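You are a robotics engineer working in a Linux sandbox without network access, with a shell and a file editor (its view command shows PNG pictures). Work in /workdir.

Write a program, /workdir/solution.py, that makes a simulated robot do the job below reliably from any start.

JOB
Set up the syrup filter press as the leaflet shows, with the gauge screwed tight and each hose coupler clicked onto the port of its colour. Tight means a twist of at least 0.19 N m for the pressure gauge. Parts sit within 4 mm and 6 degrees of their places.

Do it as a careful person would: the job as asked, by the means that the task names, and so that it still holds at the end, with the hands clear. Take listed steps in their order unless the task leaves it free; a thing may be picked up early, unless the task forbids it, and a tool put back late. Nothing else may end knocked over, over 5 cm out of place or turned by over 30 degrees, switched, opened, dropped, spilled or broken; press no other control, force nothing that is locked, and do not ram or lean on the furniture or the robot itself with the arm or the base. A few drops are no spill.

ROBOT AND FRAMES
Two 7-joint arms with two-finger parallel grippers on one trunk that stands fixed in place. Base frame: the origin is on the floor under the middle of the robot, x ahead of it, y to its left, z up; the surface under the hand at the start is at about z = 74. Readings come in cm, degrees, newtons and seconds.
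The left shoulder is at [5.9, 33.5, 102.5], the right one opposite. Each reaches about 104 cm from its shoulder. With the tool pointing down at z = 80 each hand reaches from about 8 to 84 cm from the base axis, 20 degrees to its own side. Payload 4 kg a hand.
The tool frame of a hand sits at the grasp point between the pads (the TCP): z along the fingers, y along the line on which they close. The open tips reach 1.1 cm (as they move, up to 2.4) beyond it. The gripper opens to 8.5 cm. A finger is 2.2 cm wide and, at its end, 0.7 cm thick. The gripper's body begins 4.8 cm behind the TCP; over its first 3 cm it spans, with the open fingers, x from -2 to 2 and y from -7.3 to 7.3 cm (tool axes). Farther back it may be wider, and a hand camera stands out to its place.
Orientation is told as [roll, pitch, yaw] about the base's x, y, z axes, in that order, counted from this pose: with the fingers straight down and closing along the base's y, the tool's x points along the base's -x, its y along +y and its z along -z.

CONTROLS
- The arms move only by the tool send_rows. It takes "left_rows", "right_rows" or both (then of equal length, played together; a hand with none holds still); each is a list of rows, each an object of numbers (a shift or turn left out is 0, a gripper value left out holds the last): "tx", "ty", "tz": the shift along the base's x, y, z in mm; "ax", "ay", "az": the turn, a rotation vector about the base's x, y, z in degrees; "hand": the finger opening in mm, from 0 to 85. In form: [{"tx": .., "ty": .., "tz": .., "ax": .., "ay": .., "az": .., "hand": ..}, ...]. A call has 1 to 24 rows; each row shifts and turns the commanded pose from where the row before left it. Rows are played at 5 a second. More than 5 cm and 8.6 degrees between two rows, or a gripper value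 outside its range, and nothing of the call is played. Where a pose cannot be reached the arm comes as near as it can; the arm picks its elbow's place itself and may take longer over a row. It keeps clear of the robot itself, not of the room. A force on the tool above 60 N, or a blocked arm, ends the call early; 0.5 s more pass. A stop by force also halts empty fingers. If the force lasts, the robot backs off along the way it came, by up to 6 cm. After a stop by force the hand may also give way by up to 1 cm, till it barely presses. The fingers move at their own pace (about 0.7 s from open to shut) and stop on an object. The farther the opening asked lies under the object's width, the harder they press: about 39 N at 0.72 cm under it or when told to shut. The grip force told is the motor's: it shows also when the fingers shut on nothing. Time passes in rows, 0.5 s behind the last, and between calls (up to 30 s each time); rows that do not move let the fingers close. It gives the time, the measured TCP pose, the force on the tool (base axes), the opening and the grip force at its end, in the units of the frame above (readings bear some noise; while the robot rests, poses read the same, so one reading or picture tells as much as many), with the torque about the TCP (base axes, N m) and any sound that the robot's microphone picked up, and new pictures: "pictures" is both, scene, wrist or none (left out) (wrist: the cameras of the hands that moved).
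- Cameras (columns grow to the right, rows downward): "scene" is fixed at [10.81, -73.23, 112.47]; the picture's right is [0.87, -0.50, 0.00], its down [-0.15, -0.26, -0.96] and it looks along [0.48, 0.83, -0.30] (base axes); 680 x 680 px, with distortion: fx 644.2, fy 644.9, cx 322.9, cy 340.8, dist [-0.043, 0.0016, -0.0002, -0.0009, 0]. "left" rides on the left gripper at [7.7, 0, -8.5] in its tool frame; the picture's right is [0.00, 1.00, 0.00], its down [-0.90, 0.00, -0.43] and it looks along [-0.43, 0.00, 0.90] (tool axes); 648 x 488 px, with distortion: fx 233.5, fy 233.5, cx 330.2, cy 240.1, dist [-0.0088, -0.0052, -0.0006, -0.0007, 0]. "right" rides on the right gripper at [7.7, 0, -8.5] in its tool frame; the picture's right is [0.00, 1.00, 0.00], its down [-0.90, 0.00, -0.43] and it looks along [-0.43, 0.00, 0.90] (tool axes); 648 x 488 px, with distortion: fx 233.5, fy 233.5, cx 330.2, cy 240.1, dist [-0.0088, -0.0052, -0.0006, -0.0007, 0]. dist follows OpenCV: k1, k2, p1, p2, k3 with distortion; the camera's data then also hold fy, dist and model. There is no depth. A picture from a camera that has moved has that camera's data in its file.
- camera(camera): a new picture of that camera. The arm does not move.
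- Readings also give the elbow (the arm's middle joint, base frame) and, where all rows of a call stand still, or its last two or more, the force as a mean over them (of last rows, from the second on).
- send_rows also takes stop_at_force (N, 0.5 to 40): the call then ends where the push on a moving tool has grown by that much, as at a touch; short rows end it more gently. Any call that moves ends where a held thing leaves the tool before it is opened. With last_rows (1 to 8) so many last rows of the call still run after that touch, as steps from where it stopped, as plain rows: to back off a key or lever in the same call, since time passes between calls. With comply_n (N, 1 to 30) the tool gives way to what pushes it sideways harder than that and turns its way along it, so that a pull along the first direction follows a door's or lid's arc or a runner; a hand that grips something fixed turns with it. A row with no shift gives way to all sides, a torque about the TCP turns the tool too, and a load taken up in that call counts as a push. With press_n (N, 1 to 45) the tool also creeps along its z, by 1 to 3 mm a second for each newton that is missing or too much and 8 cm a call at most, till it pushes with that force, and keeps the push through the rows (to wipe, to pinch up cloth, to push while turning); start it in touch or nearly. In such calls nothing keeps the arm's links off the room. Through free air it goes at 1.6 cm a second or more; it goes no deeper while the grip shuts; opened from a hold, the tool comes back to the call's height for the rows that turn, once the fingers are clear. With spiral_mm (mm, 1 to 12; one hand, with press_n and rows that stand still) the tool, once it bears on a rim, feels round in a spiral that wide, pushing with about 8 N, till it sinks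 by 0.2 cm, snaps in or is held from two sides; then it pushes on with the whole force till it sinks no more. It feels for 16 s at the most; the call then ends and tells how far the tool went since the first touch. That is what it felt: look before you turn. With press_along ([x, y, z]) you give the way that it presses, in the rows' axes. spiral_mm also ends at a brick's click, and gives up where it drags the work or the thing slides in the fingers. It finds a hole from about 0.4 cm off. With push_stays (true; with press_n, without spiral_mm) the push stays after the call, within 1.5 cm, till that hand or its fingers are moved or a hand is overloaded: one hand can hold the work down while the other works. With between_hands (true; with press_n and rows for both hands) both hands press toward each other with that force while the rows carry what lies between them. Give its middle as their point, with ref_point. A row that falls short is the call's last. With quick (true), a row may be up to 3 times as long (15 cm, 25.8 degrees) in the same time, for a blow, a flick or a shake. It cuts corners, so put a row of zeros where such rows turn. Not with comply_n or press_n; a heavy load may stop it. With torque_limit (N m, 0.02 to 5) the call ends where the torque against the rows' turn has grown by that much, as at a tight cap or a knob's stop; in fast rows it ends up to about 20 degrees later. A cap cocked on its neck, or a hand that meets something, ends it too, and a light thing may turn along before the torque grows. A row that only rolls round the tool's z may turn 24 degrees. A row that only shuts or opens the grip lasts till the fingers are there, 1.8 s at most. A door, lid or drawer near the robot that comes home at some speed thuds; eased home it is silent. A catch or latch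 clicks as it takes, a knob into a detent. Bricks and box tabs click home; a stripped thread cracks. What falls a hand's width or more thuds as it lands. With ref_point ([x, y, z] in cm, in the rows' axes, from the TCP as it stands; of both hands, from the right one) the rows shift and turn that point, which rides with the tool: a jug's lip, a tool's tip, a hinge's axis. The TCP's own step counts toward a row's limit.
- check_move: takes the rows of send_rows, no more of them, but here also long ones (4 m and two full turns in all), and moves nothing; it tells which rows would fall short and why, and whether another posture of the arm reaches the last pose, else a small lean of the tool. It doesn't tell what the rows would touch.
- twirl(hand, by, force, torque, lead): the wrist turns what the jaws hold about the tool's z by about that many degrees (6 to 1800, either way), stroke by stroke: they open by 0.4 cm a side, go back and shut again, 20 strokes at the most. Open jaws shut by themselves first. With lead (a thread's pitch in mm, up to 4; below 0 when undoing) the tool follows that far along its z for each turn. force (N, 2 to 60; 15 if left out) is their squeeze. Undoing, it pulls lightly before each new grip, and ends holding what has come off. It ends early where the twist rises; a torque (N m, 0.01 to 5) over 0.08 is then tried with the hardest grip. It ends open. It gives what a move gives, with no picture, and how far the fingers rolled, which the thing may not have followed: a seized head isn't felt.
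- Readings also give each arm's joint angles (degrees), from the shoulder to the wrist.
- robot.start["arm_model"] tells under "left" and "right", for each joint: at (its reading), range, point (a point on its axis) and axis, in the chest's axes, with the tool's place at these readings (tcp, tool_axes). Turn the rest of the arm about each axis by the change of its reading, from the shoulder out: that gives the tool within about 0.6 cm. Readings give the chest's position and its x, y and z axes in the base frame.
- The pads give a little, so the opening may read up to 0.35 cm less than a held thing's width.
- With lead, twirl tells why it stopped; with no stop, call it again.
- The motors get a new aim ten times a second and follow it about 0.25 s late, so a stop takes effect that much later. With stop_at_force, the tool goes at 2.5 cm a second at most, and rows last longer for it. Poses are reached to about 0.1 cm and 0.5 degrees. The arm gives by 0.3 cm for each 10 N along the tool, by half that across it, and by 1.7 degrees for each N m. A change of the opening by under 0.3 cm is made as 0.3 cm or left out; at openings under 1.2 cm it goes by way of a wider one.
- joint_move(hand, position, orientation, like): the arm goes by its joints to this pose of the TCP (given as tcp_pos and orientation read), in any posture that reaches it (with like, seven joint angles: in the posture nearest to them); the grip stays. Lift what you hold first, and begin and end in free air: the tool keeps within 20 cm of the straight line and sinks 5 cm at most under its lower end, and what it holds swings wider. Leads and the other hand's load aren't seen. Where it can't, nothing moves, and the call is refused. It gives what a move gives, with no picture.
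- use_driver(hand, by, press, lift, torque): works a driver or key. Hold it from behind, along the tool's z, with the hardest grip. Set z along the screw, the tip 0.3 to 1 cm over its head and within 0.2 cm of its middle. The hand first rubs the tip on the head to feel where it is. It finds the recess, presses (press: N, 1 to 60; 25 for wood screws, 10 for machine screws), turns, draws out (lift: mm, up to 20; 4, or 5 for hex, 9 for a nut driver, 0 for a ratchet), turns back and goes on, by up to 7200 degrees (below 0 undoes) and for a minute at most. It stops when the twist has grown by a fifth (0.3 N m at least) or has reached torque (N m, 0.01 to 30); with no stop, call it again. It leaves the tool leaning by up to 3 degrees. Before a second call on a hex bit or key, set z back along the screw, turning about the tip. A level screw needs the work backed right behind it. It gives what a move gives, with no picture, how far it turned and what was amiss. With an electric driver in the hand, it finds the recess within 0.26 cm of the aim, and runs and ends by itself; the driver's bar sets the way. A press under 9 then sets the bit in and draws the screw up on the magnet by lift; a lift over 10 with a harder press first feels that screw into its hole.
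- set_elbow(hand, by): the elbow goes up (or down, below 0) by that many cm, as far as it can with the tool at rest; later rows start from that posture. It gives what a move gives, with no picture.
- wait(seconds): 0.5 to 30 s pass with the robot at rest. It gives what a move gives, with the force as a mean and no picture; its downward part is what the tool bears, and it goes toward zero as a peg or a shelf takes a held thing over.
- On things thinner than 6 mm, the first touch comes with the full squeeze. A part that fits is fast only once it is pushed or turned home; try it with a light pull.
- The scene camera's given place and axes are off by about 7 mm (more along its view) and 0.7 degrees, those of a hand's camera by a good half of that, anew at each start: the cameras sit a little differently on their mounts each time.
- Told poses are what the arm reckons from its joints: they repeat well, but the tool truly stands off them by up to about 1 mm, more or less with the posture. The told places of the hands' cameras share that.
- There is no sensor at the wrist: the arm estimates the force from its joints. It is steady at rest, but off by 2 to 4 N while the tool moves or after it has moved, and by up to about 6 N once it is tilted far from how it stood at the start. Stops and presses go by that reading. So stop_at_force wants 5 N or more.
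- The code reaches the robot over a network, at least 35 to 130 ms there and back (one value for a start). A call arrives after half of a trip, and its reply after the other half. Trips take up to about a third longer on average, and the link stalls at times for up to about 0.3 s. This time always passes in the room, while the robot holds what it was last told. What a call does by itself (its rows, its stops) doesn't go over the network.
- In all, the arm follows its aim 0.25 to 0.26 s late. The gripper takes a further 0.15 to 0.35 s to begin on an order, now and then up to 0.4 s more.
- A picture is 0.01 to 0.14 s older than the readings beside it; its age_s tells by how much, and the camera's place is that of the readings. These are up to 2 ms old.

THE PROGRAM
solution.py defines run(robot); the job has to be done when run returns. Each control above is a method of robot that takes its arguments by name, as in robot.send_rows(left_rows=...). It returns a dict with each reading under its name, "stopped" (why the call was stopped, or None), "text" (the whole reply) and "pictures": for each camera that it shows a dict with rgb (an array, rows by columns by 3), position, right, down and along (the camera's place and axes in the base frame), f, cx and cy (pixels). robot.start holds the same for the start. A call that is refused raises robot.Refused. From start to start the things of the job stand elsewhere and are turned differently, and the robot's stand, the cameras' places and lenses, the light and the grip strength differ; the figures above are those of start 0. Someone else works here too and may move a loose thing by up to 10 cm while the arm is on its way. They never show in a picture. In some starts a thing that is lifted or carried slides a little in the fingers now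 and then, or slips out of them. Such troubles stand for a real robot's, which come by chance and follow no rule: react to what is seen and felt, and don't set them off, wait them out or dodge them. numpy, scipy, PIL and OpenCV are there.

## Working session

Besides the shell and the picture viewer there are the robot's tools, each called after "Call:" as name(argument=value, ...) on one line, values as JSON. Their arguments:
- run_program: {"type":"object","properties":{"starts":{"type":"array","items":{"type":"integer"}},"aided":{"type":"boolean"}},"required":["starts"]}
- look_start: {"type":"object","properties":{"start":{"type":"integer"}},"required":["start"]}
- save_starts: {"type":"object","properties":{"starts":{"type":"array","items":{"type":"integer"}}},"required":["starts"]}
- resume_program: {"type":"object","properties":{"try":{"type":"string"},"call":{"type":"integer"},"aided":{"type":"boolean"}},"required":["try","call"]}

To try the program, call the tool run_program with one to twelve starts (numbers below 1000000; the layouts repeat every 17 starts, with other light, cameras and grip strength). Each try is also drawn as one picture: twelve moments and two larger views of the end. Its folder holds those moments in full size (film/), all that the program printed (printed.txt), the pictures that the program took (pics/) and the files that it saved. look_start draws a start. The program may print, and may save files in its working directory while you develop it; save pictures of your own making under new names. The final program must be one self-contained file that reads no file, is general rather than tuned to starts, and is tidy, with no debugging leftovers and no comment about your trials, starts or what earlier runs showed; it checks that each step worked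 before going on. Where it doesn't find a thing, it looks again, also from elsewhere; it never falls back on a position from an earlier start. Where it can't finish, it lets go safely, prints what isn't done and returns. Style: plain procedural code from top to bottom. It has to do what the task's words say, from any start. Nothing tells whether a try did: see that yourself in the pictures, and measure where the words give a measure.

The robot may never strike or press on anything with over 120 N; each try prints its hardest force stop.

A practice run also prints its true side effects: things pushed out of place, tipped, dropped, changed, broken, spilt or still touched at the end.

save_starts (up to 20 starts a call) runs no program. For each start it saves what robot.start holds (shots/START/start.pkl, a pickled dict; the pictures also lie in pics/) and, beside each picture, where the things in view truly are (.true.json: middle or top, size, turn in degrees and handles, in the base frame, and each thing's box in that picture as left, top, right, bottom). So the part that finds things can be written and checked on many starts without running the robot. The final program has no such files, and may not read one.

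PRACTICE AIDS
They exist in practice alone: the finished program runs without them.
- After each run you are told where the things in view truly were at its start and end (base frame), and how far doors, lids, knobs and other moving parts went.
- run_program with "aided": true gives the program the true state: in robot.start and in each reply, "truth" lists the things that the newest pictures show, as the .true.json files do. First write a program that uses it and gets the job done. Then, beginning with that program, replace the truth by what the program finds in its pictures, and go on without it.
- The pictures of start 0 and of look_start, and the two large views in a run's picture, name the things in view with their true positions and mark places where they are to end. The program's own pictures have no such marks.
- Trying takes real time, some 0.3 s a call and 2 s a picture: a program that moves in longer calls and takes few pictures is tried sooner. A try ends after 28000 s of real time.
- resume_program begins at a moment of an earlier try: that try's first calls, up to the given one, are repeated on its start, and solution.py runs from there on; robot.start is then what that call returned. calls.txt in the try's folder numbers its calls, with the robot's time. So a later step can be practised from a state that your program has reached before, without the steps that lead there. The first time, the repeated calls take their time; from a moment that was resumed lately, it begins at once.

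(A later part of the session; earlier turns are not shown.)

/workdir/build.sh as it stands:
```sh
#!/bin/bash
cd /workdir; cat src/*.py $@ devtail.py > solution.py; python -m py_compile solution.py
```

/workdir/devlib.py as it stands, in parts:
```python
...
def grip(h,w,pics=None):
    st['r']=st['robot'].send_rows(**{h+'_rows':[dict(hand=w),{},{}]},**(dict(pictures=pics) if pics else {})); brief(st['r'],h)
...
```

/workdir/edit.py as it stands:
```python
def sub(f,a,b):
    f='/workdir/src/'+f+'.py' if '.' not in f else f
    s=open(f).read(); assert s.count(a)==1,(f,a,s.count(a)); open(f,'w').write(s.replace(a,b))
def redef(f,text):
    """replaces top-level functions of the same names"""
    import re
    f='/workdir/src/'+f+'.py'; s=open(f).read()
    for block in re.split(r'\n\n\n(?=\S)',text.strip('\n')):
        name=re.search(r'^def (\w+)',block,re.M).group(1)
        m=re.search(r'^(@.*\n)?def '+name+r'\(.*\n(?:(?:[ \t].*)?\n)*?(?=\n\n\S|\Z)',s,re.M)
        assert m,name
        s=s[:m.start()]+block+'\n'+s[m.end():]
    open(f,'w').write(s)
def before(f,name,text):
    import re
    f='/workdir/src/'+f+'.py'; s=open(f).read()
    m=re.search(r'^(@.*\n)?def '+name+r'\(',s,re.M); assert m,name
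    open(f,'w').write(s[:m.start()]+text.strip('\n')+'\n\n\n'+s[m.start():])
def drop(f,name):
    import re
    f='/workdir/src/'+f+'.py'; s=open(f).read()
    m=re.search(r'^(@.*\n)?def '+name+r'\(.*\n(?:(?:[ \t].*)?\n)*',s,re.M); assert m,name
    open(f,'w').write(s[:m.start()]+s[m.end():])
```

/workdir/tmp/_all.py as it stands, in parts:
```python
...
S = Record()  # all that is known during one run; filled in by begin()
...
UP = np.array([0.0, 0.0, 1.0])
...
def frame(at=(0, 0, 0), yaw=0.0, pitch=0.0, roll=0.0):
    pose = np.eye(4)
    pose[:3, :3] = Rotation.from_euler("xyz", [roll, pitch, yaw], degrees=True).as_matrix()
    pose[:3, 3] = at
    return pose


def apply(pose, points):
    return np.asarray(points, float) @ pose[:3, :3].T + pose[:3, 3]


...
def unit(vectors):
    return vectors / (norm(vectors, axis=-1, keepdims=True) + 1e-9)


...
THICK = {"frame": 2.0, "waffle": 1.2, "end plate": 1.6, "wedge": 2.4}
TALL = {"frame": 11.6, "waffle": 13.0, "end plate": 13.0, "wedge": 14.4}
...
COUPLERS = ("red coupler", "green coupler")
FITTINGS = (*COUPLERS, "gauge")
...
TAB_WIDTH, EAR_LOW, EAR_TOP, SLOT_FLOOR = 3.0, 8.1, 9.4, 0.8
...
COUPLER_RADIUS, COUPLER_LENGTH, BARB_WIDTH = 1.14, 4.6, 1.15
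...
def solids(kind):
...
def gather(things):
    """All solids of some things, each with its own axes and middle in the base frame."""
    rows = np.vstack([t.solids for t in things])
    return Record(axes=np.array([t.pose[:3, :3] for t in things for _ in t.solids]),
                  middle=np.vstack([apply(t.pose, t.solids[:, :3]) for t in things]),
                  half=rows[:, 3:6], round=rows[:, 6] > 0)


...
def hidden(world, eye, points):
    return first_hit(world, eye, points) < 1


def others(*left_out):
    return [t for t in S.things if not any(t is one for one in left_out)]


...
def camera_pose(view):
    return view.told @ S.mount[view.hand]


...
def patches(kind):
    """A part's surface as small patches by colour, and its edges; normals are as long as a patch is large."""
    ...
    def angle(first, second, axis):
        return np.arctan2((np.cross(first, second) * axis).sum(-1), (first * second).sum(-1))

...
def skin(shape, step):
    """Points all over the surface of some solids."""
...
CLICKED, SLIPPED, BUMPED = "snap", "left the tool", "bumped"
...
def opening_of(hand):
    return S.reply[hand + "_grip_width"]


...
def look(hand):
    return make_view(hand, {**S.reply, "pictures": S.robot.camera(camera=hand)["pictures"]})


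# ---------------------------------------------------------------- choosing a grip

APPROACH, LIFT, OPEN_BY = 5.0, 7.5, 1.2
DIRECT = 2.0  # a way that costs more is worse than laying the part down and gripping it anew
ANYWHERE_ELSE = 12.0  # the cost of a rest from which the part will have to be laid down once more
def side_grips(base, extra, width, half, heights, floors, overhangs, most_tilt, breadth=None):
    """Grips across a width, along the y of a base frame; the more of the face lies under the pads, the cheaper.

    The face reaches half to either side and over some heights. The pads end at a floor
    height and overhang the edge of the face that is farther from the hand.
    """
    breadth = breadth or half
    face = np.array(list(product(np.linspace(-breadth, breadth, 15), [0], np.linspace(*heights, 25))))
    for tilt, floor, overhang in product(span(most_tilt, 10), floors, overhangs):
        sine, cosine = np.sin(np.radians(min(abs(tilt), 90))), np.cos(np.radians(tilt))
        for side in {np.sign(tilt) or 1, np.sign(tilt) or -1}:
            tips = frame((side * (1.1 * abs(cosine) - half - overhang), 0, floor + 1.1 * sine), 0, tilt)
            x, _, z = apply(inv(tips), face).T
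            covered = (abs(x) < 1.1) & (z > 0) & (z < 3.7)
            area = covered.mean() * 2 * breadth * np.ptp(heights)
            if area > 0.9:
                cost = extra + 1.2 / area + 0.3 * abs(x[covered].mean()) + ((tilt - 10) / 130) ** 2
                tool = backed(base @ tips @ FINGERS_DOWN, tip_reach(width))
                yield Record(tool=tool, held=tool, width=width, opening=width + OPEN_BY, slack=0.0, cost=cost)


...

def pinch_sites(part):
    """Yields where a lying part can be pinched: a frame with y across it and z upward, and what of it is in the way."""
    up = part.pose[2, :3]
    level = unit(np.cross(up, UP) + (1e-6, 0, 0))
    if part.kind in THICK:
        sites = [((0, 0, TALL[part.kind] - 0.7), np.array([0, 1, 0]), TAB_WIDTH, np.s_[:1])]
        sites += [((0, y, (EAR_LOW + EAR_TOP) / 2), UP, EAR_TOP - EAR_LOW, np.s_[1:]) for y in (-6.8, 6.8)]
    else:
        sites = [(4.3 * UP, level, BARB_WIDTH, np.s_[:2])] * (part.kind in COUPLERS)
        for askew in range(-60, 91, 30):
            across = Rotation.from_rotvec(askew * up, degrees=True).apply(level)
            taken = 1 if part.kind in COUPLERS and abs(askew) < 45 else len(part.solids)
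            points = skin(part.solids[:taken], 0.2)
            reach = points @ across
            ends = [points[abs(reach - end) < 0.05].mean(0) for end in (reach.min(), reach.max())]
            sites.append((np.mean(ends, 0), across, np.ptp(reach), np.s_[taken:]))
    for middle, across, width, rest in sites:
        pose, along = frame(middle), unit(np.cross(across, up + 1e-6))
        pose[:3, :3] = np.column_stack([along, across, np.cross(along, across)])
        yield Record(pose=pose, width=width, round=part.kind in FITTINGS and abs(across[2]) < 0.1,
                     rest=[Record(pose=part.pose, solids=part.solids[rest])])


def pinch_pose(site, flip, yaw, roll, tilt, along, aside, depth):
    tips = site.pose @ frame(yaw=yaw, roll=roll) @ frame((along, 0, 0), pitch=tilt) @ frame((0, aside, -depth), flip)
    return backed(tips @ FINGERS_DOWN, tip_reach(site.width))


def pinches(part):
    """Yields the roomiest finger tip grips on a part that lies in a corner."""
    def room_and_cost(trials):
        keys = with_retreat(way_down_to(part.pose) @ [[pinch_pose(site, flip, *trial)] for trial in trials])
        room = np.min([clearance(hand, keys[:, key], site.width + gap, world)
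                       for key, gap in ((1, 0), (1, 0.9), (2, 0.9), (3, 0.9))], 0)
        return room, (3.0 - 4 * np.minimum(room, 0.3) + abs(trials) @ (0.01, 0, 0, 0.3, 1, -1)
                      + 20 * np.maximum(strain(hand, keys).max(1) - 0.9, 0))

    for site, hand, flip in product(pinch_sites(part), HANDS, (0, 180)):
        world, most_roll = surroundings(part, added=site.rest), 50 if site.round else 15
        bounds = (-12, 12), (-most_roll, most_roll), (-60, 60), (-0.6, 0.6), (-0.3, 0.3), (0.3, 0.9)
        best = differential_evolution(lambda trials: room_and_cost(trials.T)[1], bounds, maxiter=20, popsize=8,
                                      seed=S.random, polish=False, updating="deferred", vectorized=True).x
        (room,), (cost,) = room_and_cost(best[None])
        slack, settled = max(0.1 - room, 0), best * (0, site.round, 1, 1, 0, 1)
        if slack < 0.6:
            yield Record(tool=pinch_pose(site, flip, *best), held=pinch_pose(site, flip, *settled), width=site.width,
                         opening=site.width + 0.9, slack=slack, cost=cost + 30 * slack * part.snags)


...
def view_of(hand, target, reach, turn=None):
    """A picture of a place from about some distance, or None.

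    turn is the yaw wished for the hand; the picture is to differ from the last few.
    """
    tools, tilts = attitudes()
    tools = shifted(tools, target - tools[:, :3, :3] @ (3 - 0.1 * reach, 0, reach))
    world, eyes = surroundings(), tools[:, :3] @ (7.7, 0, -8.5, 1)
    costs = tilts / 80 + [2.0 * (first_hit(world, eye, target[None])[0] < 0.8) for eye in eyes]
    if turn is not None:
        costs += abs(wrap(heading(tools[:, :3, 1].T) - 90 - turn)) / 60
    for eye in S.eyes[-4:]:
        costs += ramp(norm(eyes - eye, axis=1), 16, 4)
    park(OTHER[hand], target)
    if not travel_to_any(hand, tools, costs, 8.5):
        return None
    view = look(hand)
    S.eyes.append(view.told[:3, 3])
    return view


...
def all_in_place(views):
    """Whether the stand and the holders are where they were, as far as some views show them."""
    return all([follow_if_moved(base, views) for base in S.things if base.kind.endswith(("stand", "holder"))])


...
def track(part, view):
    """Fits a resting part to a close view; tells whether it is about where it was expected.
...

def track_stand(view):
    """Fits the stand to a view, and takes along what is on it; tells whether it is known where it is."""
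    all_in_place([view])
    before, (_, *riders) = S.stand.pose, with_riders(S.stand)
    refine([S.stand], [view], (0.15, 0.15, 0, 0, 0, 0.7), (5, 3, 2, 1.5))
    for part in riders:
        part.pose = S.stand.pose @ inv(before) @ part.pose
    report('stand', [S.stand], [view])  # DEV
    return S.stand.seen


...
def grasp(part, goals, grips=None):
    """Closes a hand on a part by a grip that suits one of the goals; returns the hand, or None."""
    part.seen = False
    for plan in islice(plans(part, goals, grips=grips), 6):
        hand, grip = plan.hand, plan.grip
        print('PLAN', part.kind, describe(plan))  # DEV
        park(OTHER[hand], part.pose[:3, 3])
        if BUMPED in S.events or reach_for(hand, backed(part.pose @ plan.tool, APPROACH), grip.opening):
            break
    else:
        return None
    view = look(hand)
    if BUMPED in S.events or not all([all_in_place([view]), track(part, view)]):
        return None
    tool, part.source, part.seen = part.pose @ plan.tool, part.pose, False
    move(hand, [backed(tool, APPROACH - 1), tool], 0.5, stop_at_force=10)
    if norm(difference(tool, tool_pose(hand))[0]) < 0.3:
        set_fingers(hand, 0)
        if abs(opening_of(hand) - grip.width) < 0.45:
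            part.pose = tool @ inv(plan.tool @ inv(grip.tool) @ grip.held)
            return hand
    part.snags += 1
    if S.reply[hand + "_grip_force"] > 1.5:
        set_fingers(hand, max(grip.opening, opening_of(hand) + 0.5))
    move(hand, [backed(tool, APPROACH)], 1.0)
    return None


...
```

```bash
cd /workdir && ./py - <<'E'
from edit import *
sub('d_plan',"yield Record(tool=tool, held=tool, width=width, opening=width + OPEN_BY, slack=0.0, cost=cost)",
 "yield Record(tool=tool, width=width, opening=width + OPEN_BY, holds=[(width, tool)], slack=0, cost=cost)")
before('d_plan','pinch_sites','''def site_frame(part, middle, across):
    """A frame at a point of a part, with its y along a direction in the part and its z upward."""
    pose, along = frame(middle), unit(np.cross(across, part.pose[2, :3] + 1e-6))
    pose[:3, :3] = np.column_stack([along, across, np.cross(along, across)])
    return pose


def level_across(part, askew=0):
    """The level direction in a part that crosses its z squarely, or askew by an angle."""
    up = part.pose[2, :3]
    return Rotation.from_rotvec(askew * up, degrees=True).apply(unit(np.cross(up, UP) + (1e-6, 0, 0)))
''')
redef('d_plan','''def pinch_sites(part):
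    """Yields where a lying part can be pinched, how wide it is there, and what of it is in the way."""
    sites = []
    if part.kind in THICK:
        sites += [((0, 0, TALL[part.kind] - 0.7), np.array([0, 1, 0]), TAB_WIDTH, np.s_[:1])]
        sites += [((0, y, (EAR_LOW + EAR_TOP) / 2), UP, EAR_TOP - EAR_LOW, np.s_[1:]) for y in (-6.8, 6.8)]
    if part.kind in COUPLERS:
        sites += [(4.3 * UP, level_across(part), BARB_WIDTH, np.s_[:2])]
    if part.kind in FITTINGS:
        for askew in range(-60, 91, 30):
            taken = 1 if part.kind in COUPLERS and abs(askew) < 45 else len(part.solids)
            points, across = skin(part.solids[:taken], 0.2), level_across(part, askew)
            reach = points @ across
            ends = [points[abs(reach - end) < 0.05].mean(0) for end in (reach.min(), reach.max())]
            sites.append((np.mean(ends, 0), across, np.ptp(reach), np.s_[taken:]))
    for middle, across, width, rest in sites:
        yield Record(pose=site_frame(part, middle, across), width=width,
                     round=part.kind in FITTINGS and abs(across[2]) < 0.1,
                     rest=[Record(pose=part.pose, solids=part.solids[rest])])
''')
sub('d_plan',"""        slack, settled = max(0.1 - room, 0), best * (0, site.round, 1, 1, 0, 1)
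        if slack < 0.6:
            yield Record(tool=pinch_pose(site, flip, *best), held=pinch_pose(site, flip, *settled), width=site.width,
                         opening=site.width + 0.9, slack=slack, cost=cost + 30 * slack * part.snags)
""","""        slack, settled = max(0.1 - room, 0), pinch_pose(site, flip, *best * (0, site.round, 1, 1, 0, 1))
        holds = [(site.width, settled)]
        if part.kind in COUPLERS:
            squared = site_frame(part, 1.2 * UP, level_across(part)) @ inv(site.pose) @ settled
            holds.append((2 * COUPLER_RADIUS, squared))
        if slack < 0.6:
            yield Record(tool=pinch_pose(site, flip, *best), width=site.width, opening=site.width + 0.9,
                         holds=holds, slack=slack, cost=cost + 30 * slack * part.snags)
""")
sub('f_steps',"""        if abs(opening_of(hand) - grip.width) < 0.45:
            part.pose = tool @ inv(plan.tool @ inv(grip.tool) @ grip.held)
            return hand
""","""        for width, held in grip.holds:
            if abs(opening_of(hand) - width) < 0.45:
                part.pose = tool @ inv(plan.tool @ inv(grip.tool) @ held)
                return hand
""")
sub('f_steps',"""    view = look(hand)
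    if BUMPED in S.events or not all([all_in_place([view]), track(part, view)]):
        return None
""","""    if BUMPED in S.events or not is_still_there(part, look(hand)):
        return None
""")
before('f_steps','track_stand','''def is_still_there(part, view):
    """Tracks a part that is about to be gripped; one that a wall hides from the view is taken to lie as last seen."""
    in_place, last_seen = all_in_place([view]), part.pose
    if track(part, view):
        return in_place
    part.pose, core = last_seen, apply(last_seen, patches(part.kind).middle)
    return in_place and part.fell and hidden(gather(others(part)), camera_pose(view)[:3, 3], core[None])[0]
''')
sub('d_plan',"APPROACH, LIFT, OPEN_BY = 5.0, 7.5, 1.2\n","""APPROACH, LIFT, OPEN_BY = 5.0, 7.5, 1.2
""")
sub('d_plan',"# ---------------------------------------------------------------- choosing a grip\n","""# ---------------------------------------------------------------- choosing a grip
# A grip has the tool's pose in the part's frame, the part's width there, the opening to come with,
# the holds (width and tool pose) in which the part may settle, the room it may lack, and a cost.
""")
E
./py mkstate.py 028_start102 273 'green coupler' > tmp/state.py && ./build.sh tmp/state.py
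```

```text
(no output)
```

Call:
resume_program(try="028_start102", call=273, aided=true)

```text
start 102: the program ran to its end; ended at 878 s after 140 calls; force stops 0; side effects: none; picture: runs/032_start102/film.png
truly, at the start (base frame, cm): filter press stand middle [54.9, 4.0, 87.5], turned -85.0 degrees; filter frame middle [48.2, 39.8, 80.6], turned -62.0 degrees; waffle plate middle [56.5, -16.6, 81.3], turned -82.0 degrees; filter frame middle [50.6, 35.4, 80.6], turned -62.0 degrees; waffle plate middle [57.2, -21.6, 81.3], turned -82.0 degrees; filter frame middle [52.9, 30.9, 80.6], turned -62.0 degrees; waffle plate middle [57.9, -26.5, 81.3], turned -82.0 degrees; filter frame middle [55.3, 26.5, 80.6], turned -62.0 degrees; end plate middle [45.8, 44.2, 81.3], turned -62.0 degrees; closing wedge middle [58.7, -31.5, 82.0], turned -82.0 degrees; pressure gauge middle [40.0, 14.1, 75.5], turned -29.0 degrees; hose coupler middle [39.5, 0.8, 75.1], turned 104.0 degrees; hose coupler middle [45.7, -26.5, 75.1], turned -92.0 degrees; slotted holder middle [57.6, -24.0, 76.5], turned -82.0 degrees; press leaflet middle [74.6, 5.9, 95.3], turned -87.0 degrees; slotted holder middle [50.6, 35.4, 76.5], turned -62.0 degrees
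truly, at the end (base frame, cm): filter press stand middle [54.9, 4.0, 87.5], turned -85.0 degrees; filter frame middle [55.3, -1.0, 81.8], turned -85.0 degrees; waffle plate middle [54.7, 7.0, 82.5], turned -85.0 degrees; filter frame middle [55.1, 2.2, 81.8], turned -85.0 degrees; waffle plate middle [55.0, 3.8, 82.5], turned -85.0 degrees; filter frame middle [54.8, 5.4, 81.8], turned -85.0 degrees; waffle plate middle [55.3, 0.6, 82.5], turned -85.0 degrees; filter frame middle [54.5, 8.6, 81.8], turned -85.0 degrees; end plate middle [55.5, -2.8, 82.5], turned -85.0 degrees; closing wedge middle [55.8, -4.8, 83.2], turned -85.0 degrees; pressure gauge middle [40.0, 14.1, 75.5], turned -29.0 degrees; hose coupler middle [48.8, 13.7, 87.7], turned 155.0 degrees; hose coupler middle [54.6, -30.5, 75.9], turned -78.0 degrees; press leaflet middle [74.6, 5.9, 95.3], turned -87.0 degrees; slotted holder middle [50.6, 35.4, 76.5], turned -62.0 degrees; slotted holder middle [57.8, -22.6, 76.5], turned -83.0 degrees
```

```bash
cd /workdir && ./key 032_start102
```

```text
 #7 572.4 r [60.18, -7.84, 104.07] [0.0, -0.2, -119.9] F [-0.1, 2.1, -1.1] w 8.52 heard: thud
found green coupler [ 54.06 -36.44 75.15 20.05 87.74 -12.87] edge 0.32 col 1.0 err [-1.34 -4.34 -4.05]
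track green coupler [ 52.3 -33.02 75.15 89.79 6.12 -86.1 ] edge 0.29 col 0.94 err [-1.7 -0.92 -0.75]
PLAN green coupler r4.8/-87gs0.07:4.8
track green coupler [ 52.51 -33.33 75.15 86.39 25.24 -73.72] edge 0.25 col 1.0 err [-1.49 -1.23 -0.75]
found green coupler [ 52.37 -33.13 75.15 6.27 89.78 -3.99] edge 0.14 col 0.03 err [-2.23 -2.63 -0.75]
found green coupler [ 52.8 -33.16 75.15 4.07 89.91 -2.59] edge 0.0 col 0.06 err [-1.8 -2.66 -0.75]
found green coupler [ 52.34 -33.78 75.15 3.7 89.92 -2.36] edge 0.02 col 0.01 err [-2.26 -3.28 -0.75]
guess green coupler [ 54.54 -30.41 76.21 -16.28 105.05 134.42] edge 0.42 col 0.79 err [-0.06 0.09 0.31]
found green coupler [ 52. -33.68 75.15 12.81 89.08 -8.19] edge 0.02 col 0.01 err [-2.6 -3.18 -0.75]
guess green coupler [ 53.74 -33.49 74.67 85.02 42.63 -72.63] edge 0.22 col 0.15 err [-0.86 -2.99 -1.23]
found green coupler [ 51.52 -30.05 75.15 -89.26 11.53 82.64] edge 0.02 col 0.13 err [-3.08 0.45 -0.75]
guess green coupler [ 54.44 -30.42 76.13 -16.41 105.27 131.89] edge 0.39 col 0.83 err [-0.16 0.08 0.23]
found green coupler [ 51.5 -32.26 76.29 0. -0. 6. ] edge 0.13 col 0.09 err [-3.1 -1.76 0.39]
guess green coupler [ 60.73 14.74 85.76 -20.63 92.02 -144.09] edge 0.38 col 0.77 err [11.93 1.04 -1.94]
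located green coupler [ 52.38 -33.34 75.31 92.51 7.17 -91.39] edge 0.0 col 0.71 err [-2.22 -2.84 -0.59]
guess green coupler [ 55.56 14.53 94.68 -52. -4.89 -131.18] edge 0.43 col 0.92 err [6.76 0.83 6.98]
located green coupler [ 58.61 15.43 87.78 -9.47 -5.73 -98.74] edge 0.45 col 0.91 err [9.81 1.73 0.08]
guess green coupler [ 58.61 15.43 87.78 -9.47 -5.73 -98.74] edge 0.0 col 0.29 err [9.81 1.73 0.08]
located green coupler [ 52.42 -33.11 74.86 88.14 42.04 -69.66] edge 0.0 col 0.71 err [-2.18 -2.61 -1.04]
guess green coupler [ 55.5 14.73 93.9 -64.25 -8.9 62. ] edge 0.34 col 0.65 err [6.7 1.03 6.2 ]
located green coupler [ 58.08 14.39 86.89 55.14 -39.78 3.44] edge 0.24 col 0.71 err [ 9.28 0.69 -0.81]
guess green coupler [ 55.14 -31.5 76.52 23.04 2.39 -66.53] edge 0.46 col 0.71 err [ 0.54 -1. 0.62]
located green coupler [ 53.51 -33.18 74.77 91.88 34.04 -66.15] edge 0.28 col 0.28 err [-1.09 -2.68 -1.13]
found green coupler [ 48.22 67.27 75.15 -89.42 -10.23 96.53] edge 0.52 col 0.88 err [ -0.58 53.57 -12.55]
guess green coupler [ 48.24 66.97 75.95 -59.13 -6.88 138.02] edge 0.51 col 0.99 err [ -0.56 53.27 -11.75]
located green coupler [ 48.16 66.89 75.99 -58.4 -7.17 138.21] edge 0.0 col 0.01 err [ -0.64 53.19 -11.71]
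found green coupler [ 60.71 67.55 75.15 29.28 -85.1 -161.01] edge 0.21 col 1.0 err [ 11.91 53.85 -12.55]
guess green coupler [ 59.6 14.63 85.72 106.34 23.96 -166.17] edge 0.42 col 0.56 err [10.8 0.93 -1.98]
located green coupler [ 52.7 -33.41 75.44 92. 16.84 -69.87] edge 0.0 col 0.71 err [-1.9 -2.91 -0.46]
Not done
cpu 96 wall 314
 
```

```bash
cd /workdir && cat build.sh && ls src && wc -l src/*.py && cat devtail.py && grep -n "# DEV" src/*.py | head -80
```

```text
#!/bin/bash
cd /workdir; cat src/*.py $@ devtail.py > solution.py; python -m py_compile solution.py
a_base.py
b_vision.py
b_wsearch.py
c_arm.py
d_plan.py
e_steps.py
f_steps.py
y_dev.py
   292 src/a_base.py
   369 src/b_vision.py
   175 src/b_wsearch.py
   339 src/c_arm.py
   309 src/d_plan.py
   254 src/e_steps.py
   486 src/f_steps.py
    17 src/y_dev.py
  2241 total


# ---- development wrapper
import pickle as _pk, time as _tm
_run = run
class _Spy:
    def __init__(s, r): s.r = r; s.start = r.start; s.Refused = r.Refused; s.n = 0; s.f = open('log.pkl', 'wb'); s.t0 = _tm.process_time(); s.save('start', {}, r.start)
    def save(s, name, k, r):
        r = dict(r)
        if r.get('truth') and r.get('pictures'): TRUTH[:] = r['truth']
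        if r.get('pictures'): r['pictures'] = {c: {**p, 'rgb': cv2.imencode('.jpg', np.asarray(p['rgb'])[:, :, ::-1], [1, 96, cv2.IMWRITE_JPEG_SAMPLING_FACTOR, 0x111111])[1]} for c, p in r['pictures'].items()}
        st = dict(things=[(t.kind, t.pose.copy()) for t in getattr(S, 'things', [])], mount=dict(getattr(S, 'mount', {})), table=getattr(S, 'table', 74))
        _pk.dump((s.n, name, k, r, st), s.f); s.f.flush()
    def __getattr__(s, name):
        def f(**k):
            s.n += 1
            r = getattr(s.r, name)(**k); s.save(name, k, r)
            h = k.get('hand') or ('left' if 'left_rows' in k else 'right' if 'right_rows' in k else None)
            extra = [l[:230] for l in r['text'].split('\n') if not l.startswith(('left_', 'right_', 'chest', 'clock')) and 'joints allow' not in l]
            if name == 'check_move':
                if 'short' in r['text']: print(f'   #{s.n} check', extra)
            elif h: print(f'   #{s.n}', r['clock'], name[:5], h[0], {a: b for a, b in k.items() if not a.endswith('rows') and a not in ('hand', 'position', 'orientation', 'like', 'press_along')} or '', r[h + '_tcp_pos'], r[h + '_orientation'], 'F', r[h + '_ft_force'], 'T', r[h + '_wrist_torque'], 'w', r[h + '_grip_width'], 'q', [round(x) for x in r[h + '_joint angles']], *extra)
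            else: print(f'   #{s.n}', name, *k.values(), *[e for e in extra if 'sound' in e or 'heard' in e])
            return r
        return f
def run(robot):
    np.set_printoptions(precision=2, suppress=True, linewidth=200)
    spy = _Spy(robot); w = _tm.time()
    _run(spy)
    spy.camera(camera='scene'); judge()
    print('cpu', round(_tm.process_time() - spy.t0), 'wall', round(_tm.time() - w)); print(' ' * 2500)
src/b_wsearch.py:174:    S.fits = fits  # DEV
src/c_arm.py:217:        print('NOTE refused', refusal)  # DEV
src/e_steps.py:16:    S.mount = {hand: np.eye(4) for hand in HANDS}  # DEV
src/e_steps.py:103:    report('first', S.things, views)  # DEV
src/e_steps.py:128:    report('second', S.things, views)  # DEV
src/e_steps.py:137:        report('glimpse', [part] if part else [], views)  # DEV
src/e_steps.py:177:    print('MOVED', base.kind, round(as_known, 2), round(share(), 2), *difference(known[0], best[0]))  # DEV
src/e_steps.py:198:    report('found', [guess] if guess else [], views)  # DEV
src/e_steps.py:214:        report('guess', [guess], views)  # DEV
src/e_steps.py:223:        report('located', [fit], close)  # DEV
src/f_steps.py:23:    report('track', [part], [view])  # DEV
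src/f_steps.py:46:    report('stand', [S.stand], [view])  # DEV
src/f_steps.py:66:        print('NOTE swung?', best.score, best.share, swung.score, swung.share)  # DEV
src/f_steps.py:70:    print('held moved', *[pads[:3, :3].T @ v for v in difference(taken, part.pose)])  # DEV
src/f_steps.py:71:    report('held', [part], [view])  # DEV
src/f_steps.py:122:        print('PLAN', part.kind, describe(plan))  # DEV
src/f_steps.py:313:    report('placed', [plate], [view])  # DEV
src/f_steps.py:425:        print('twist', round(borne[-1], 2))  # DEV
src/f_steps.py:466:        if go: print('AGAIN', kind)  # DEV
```

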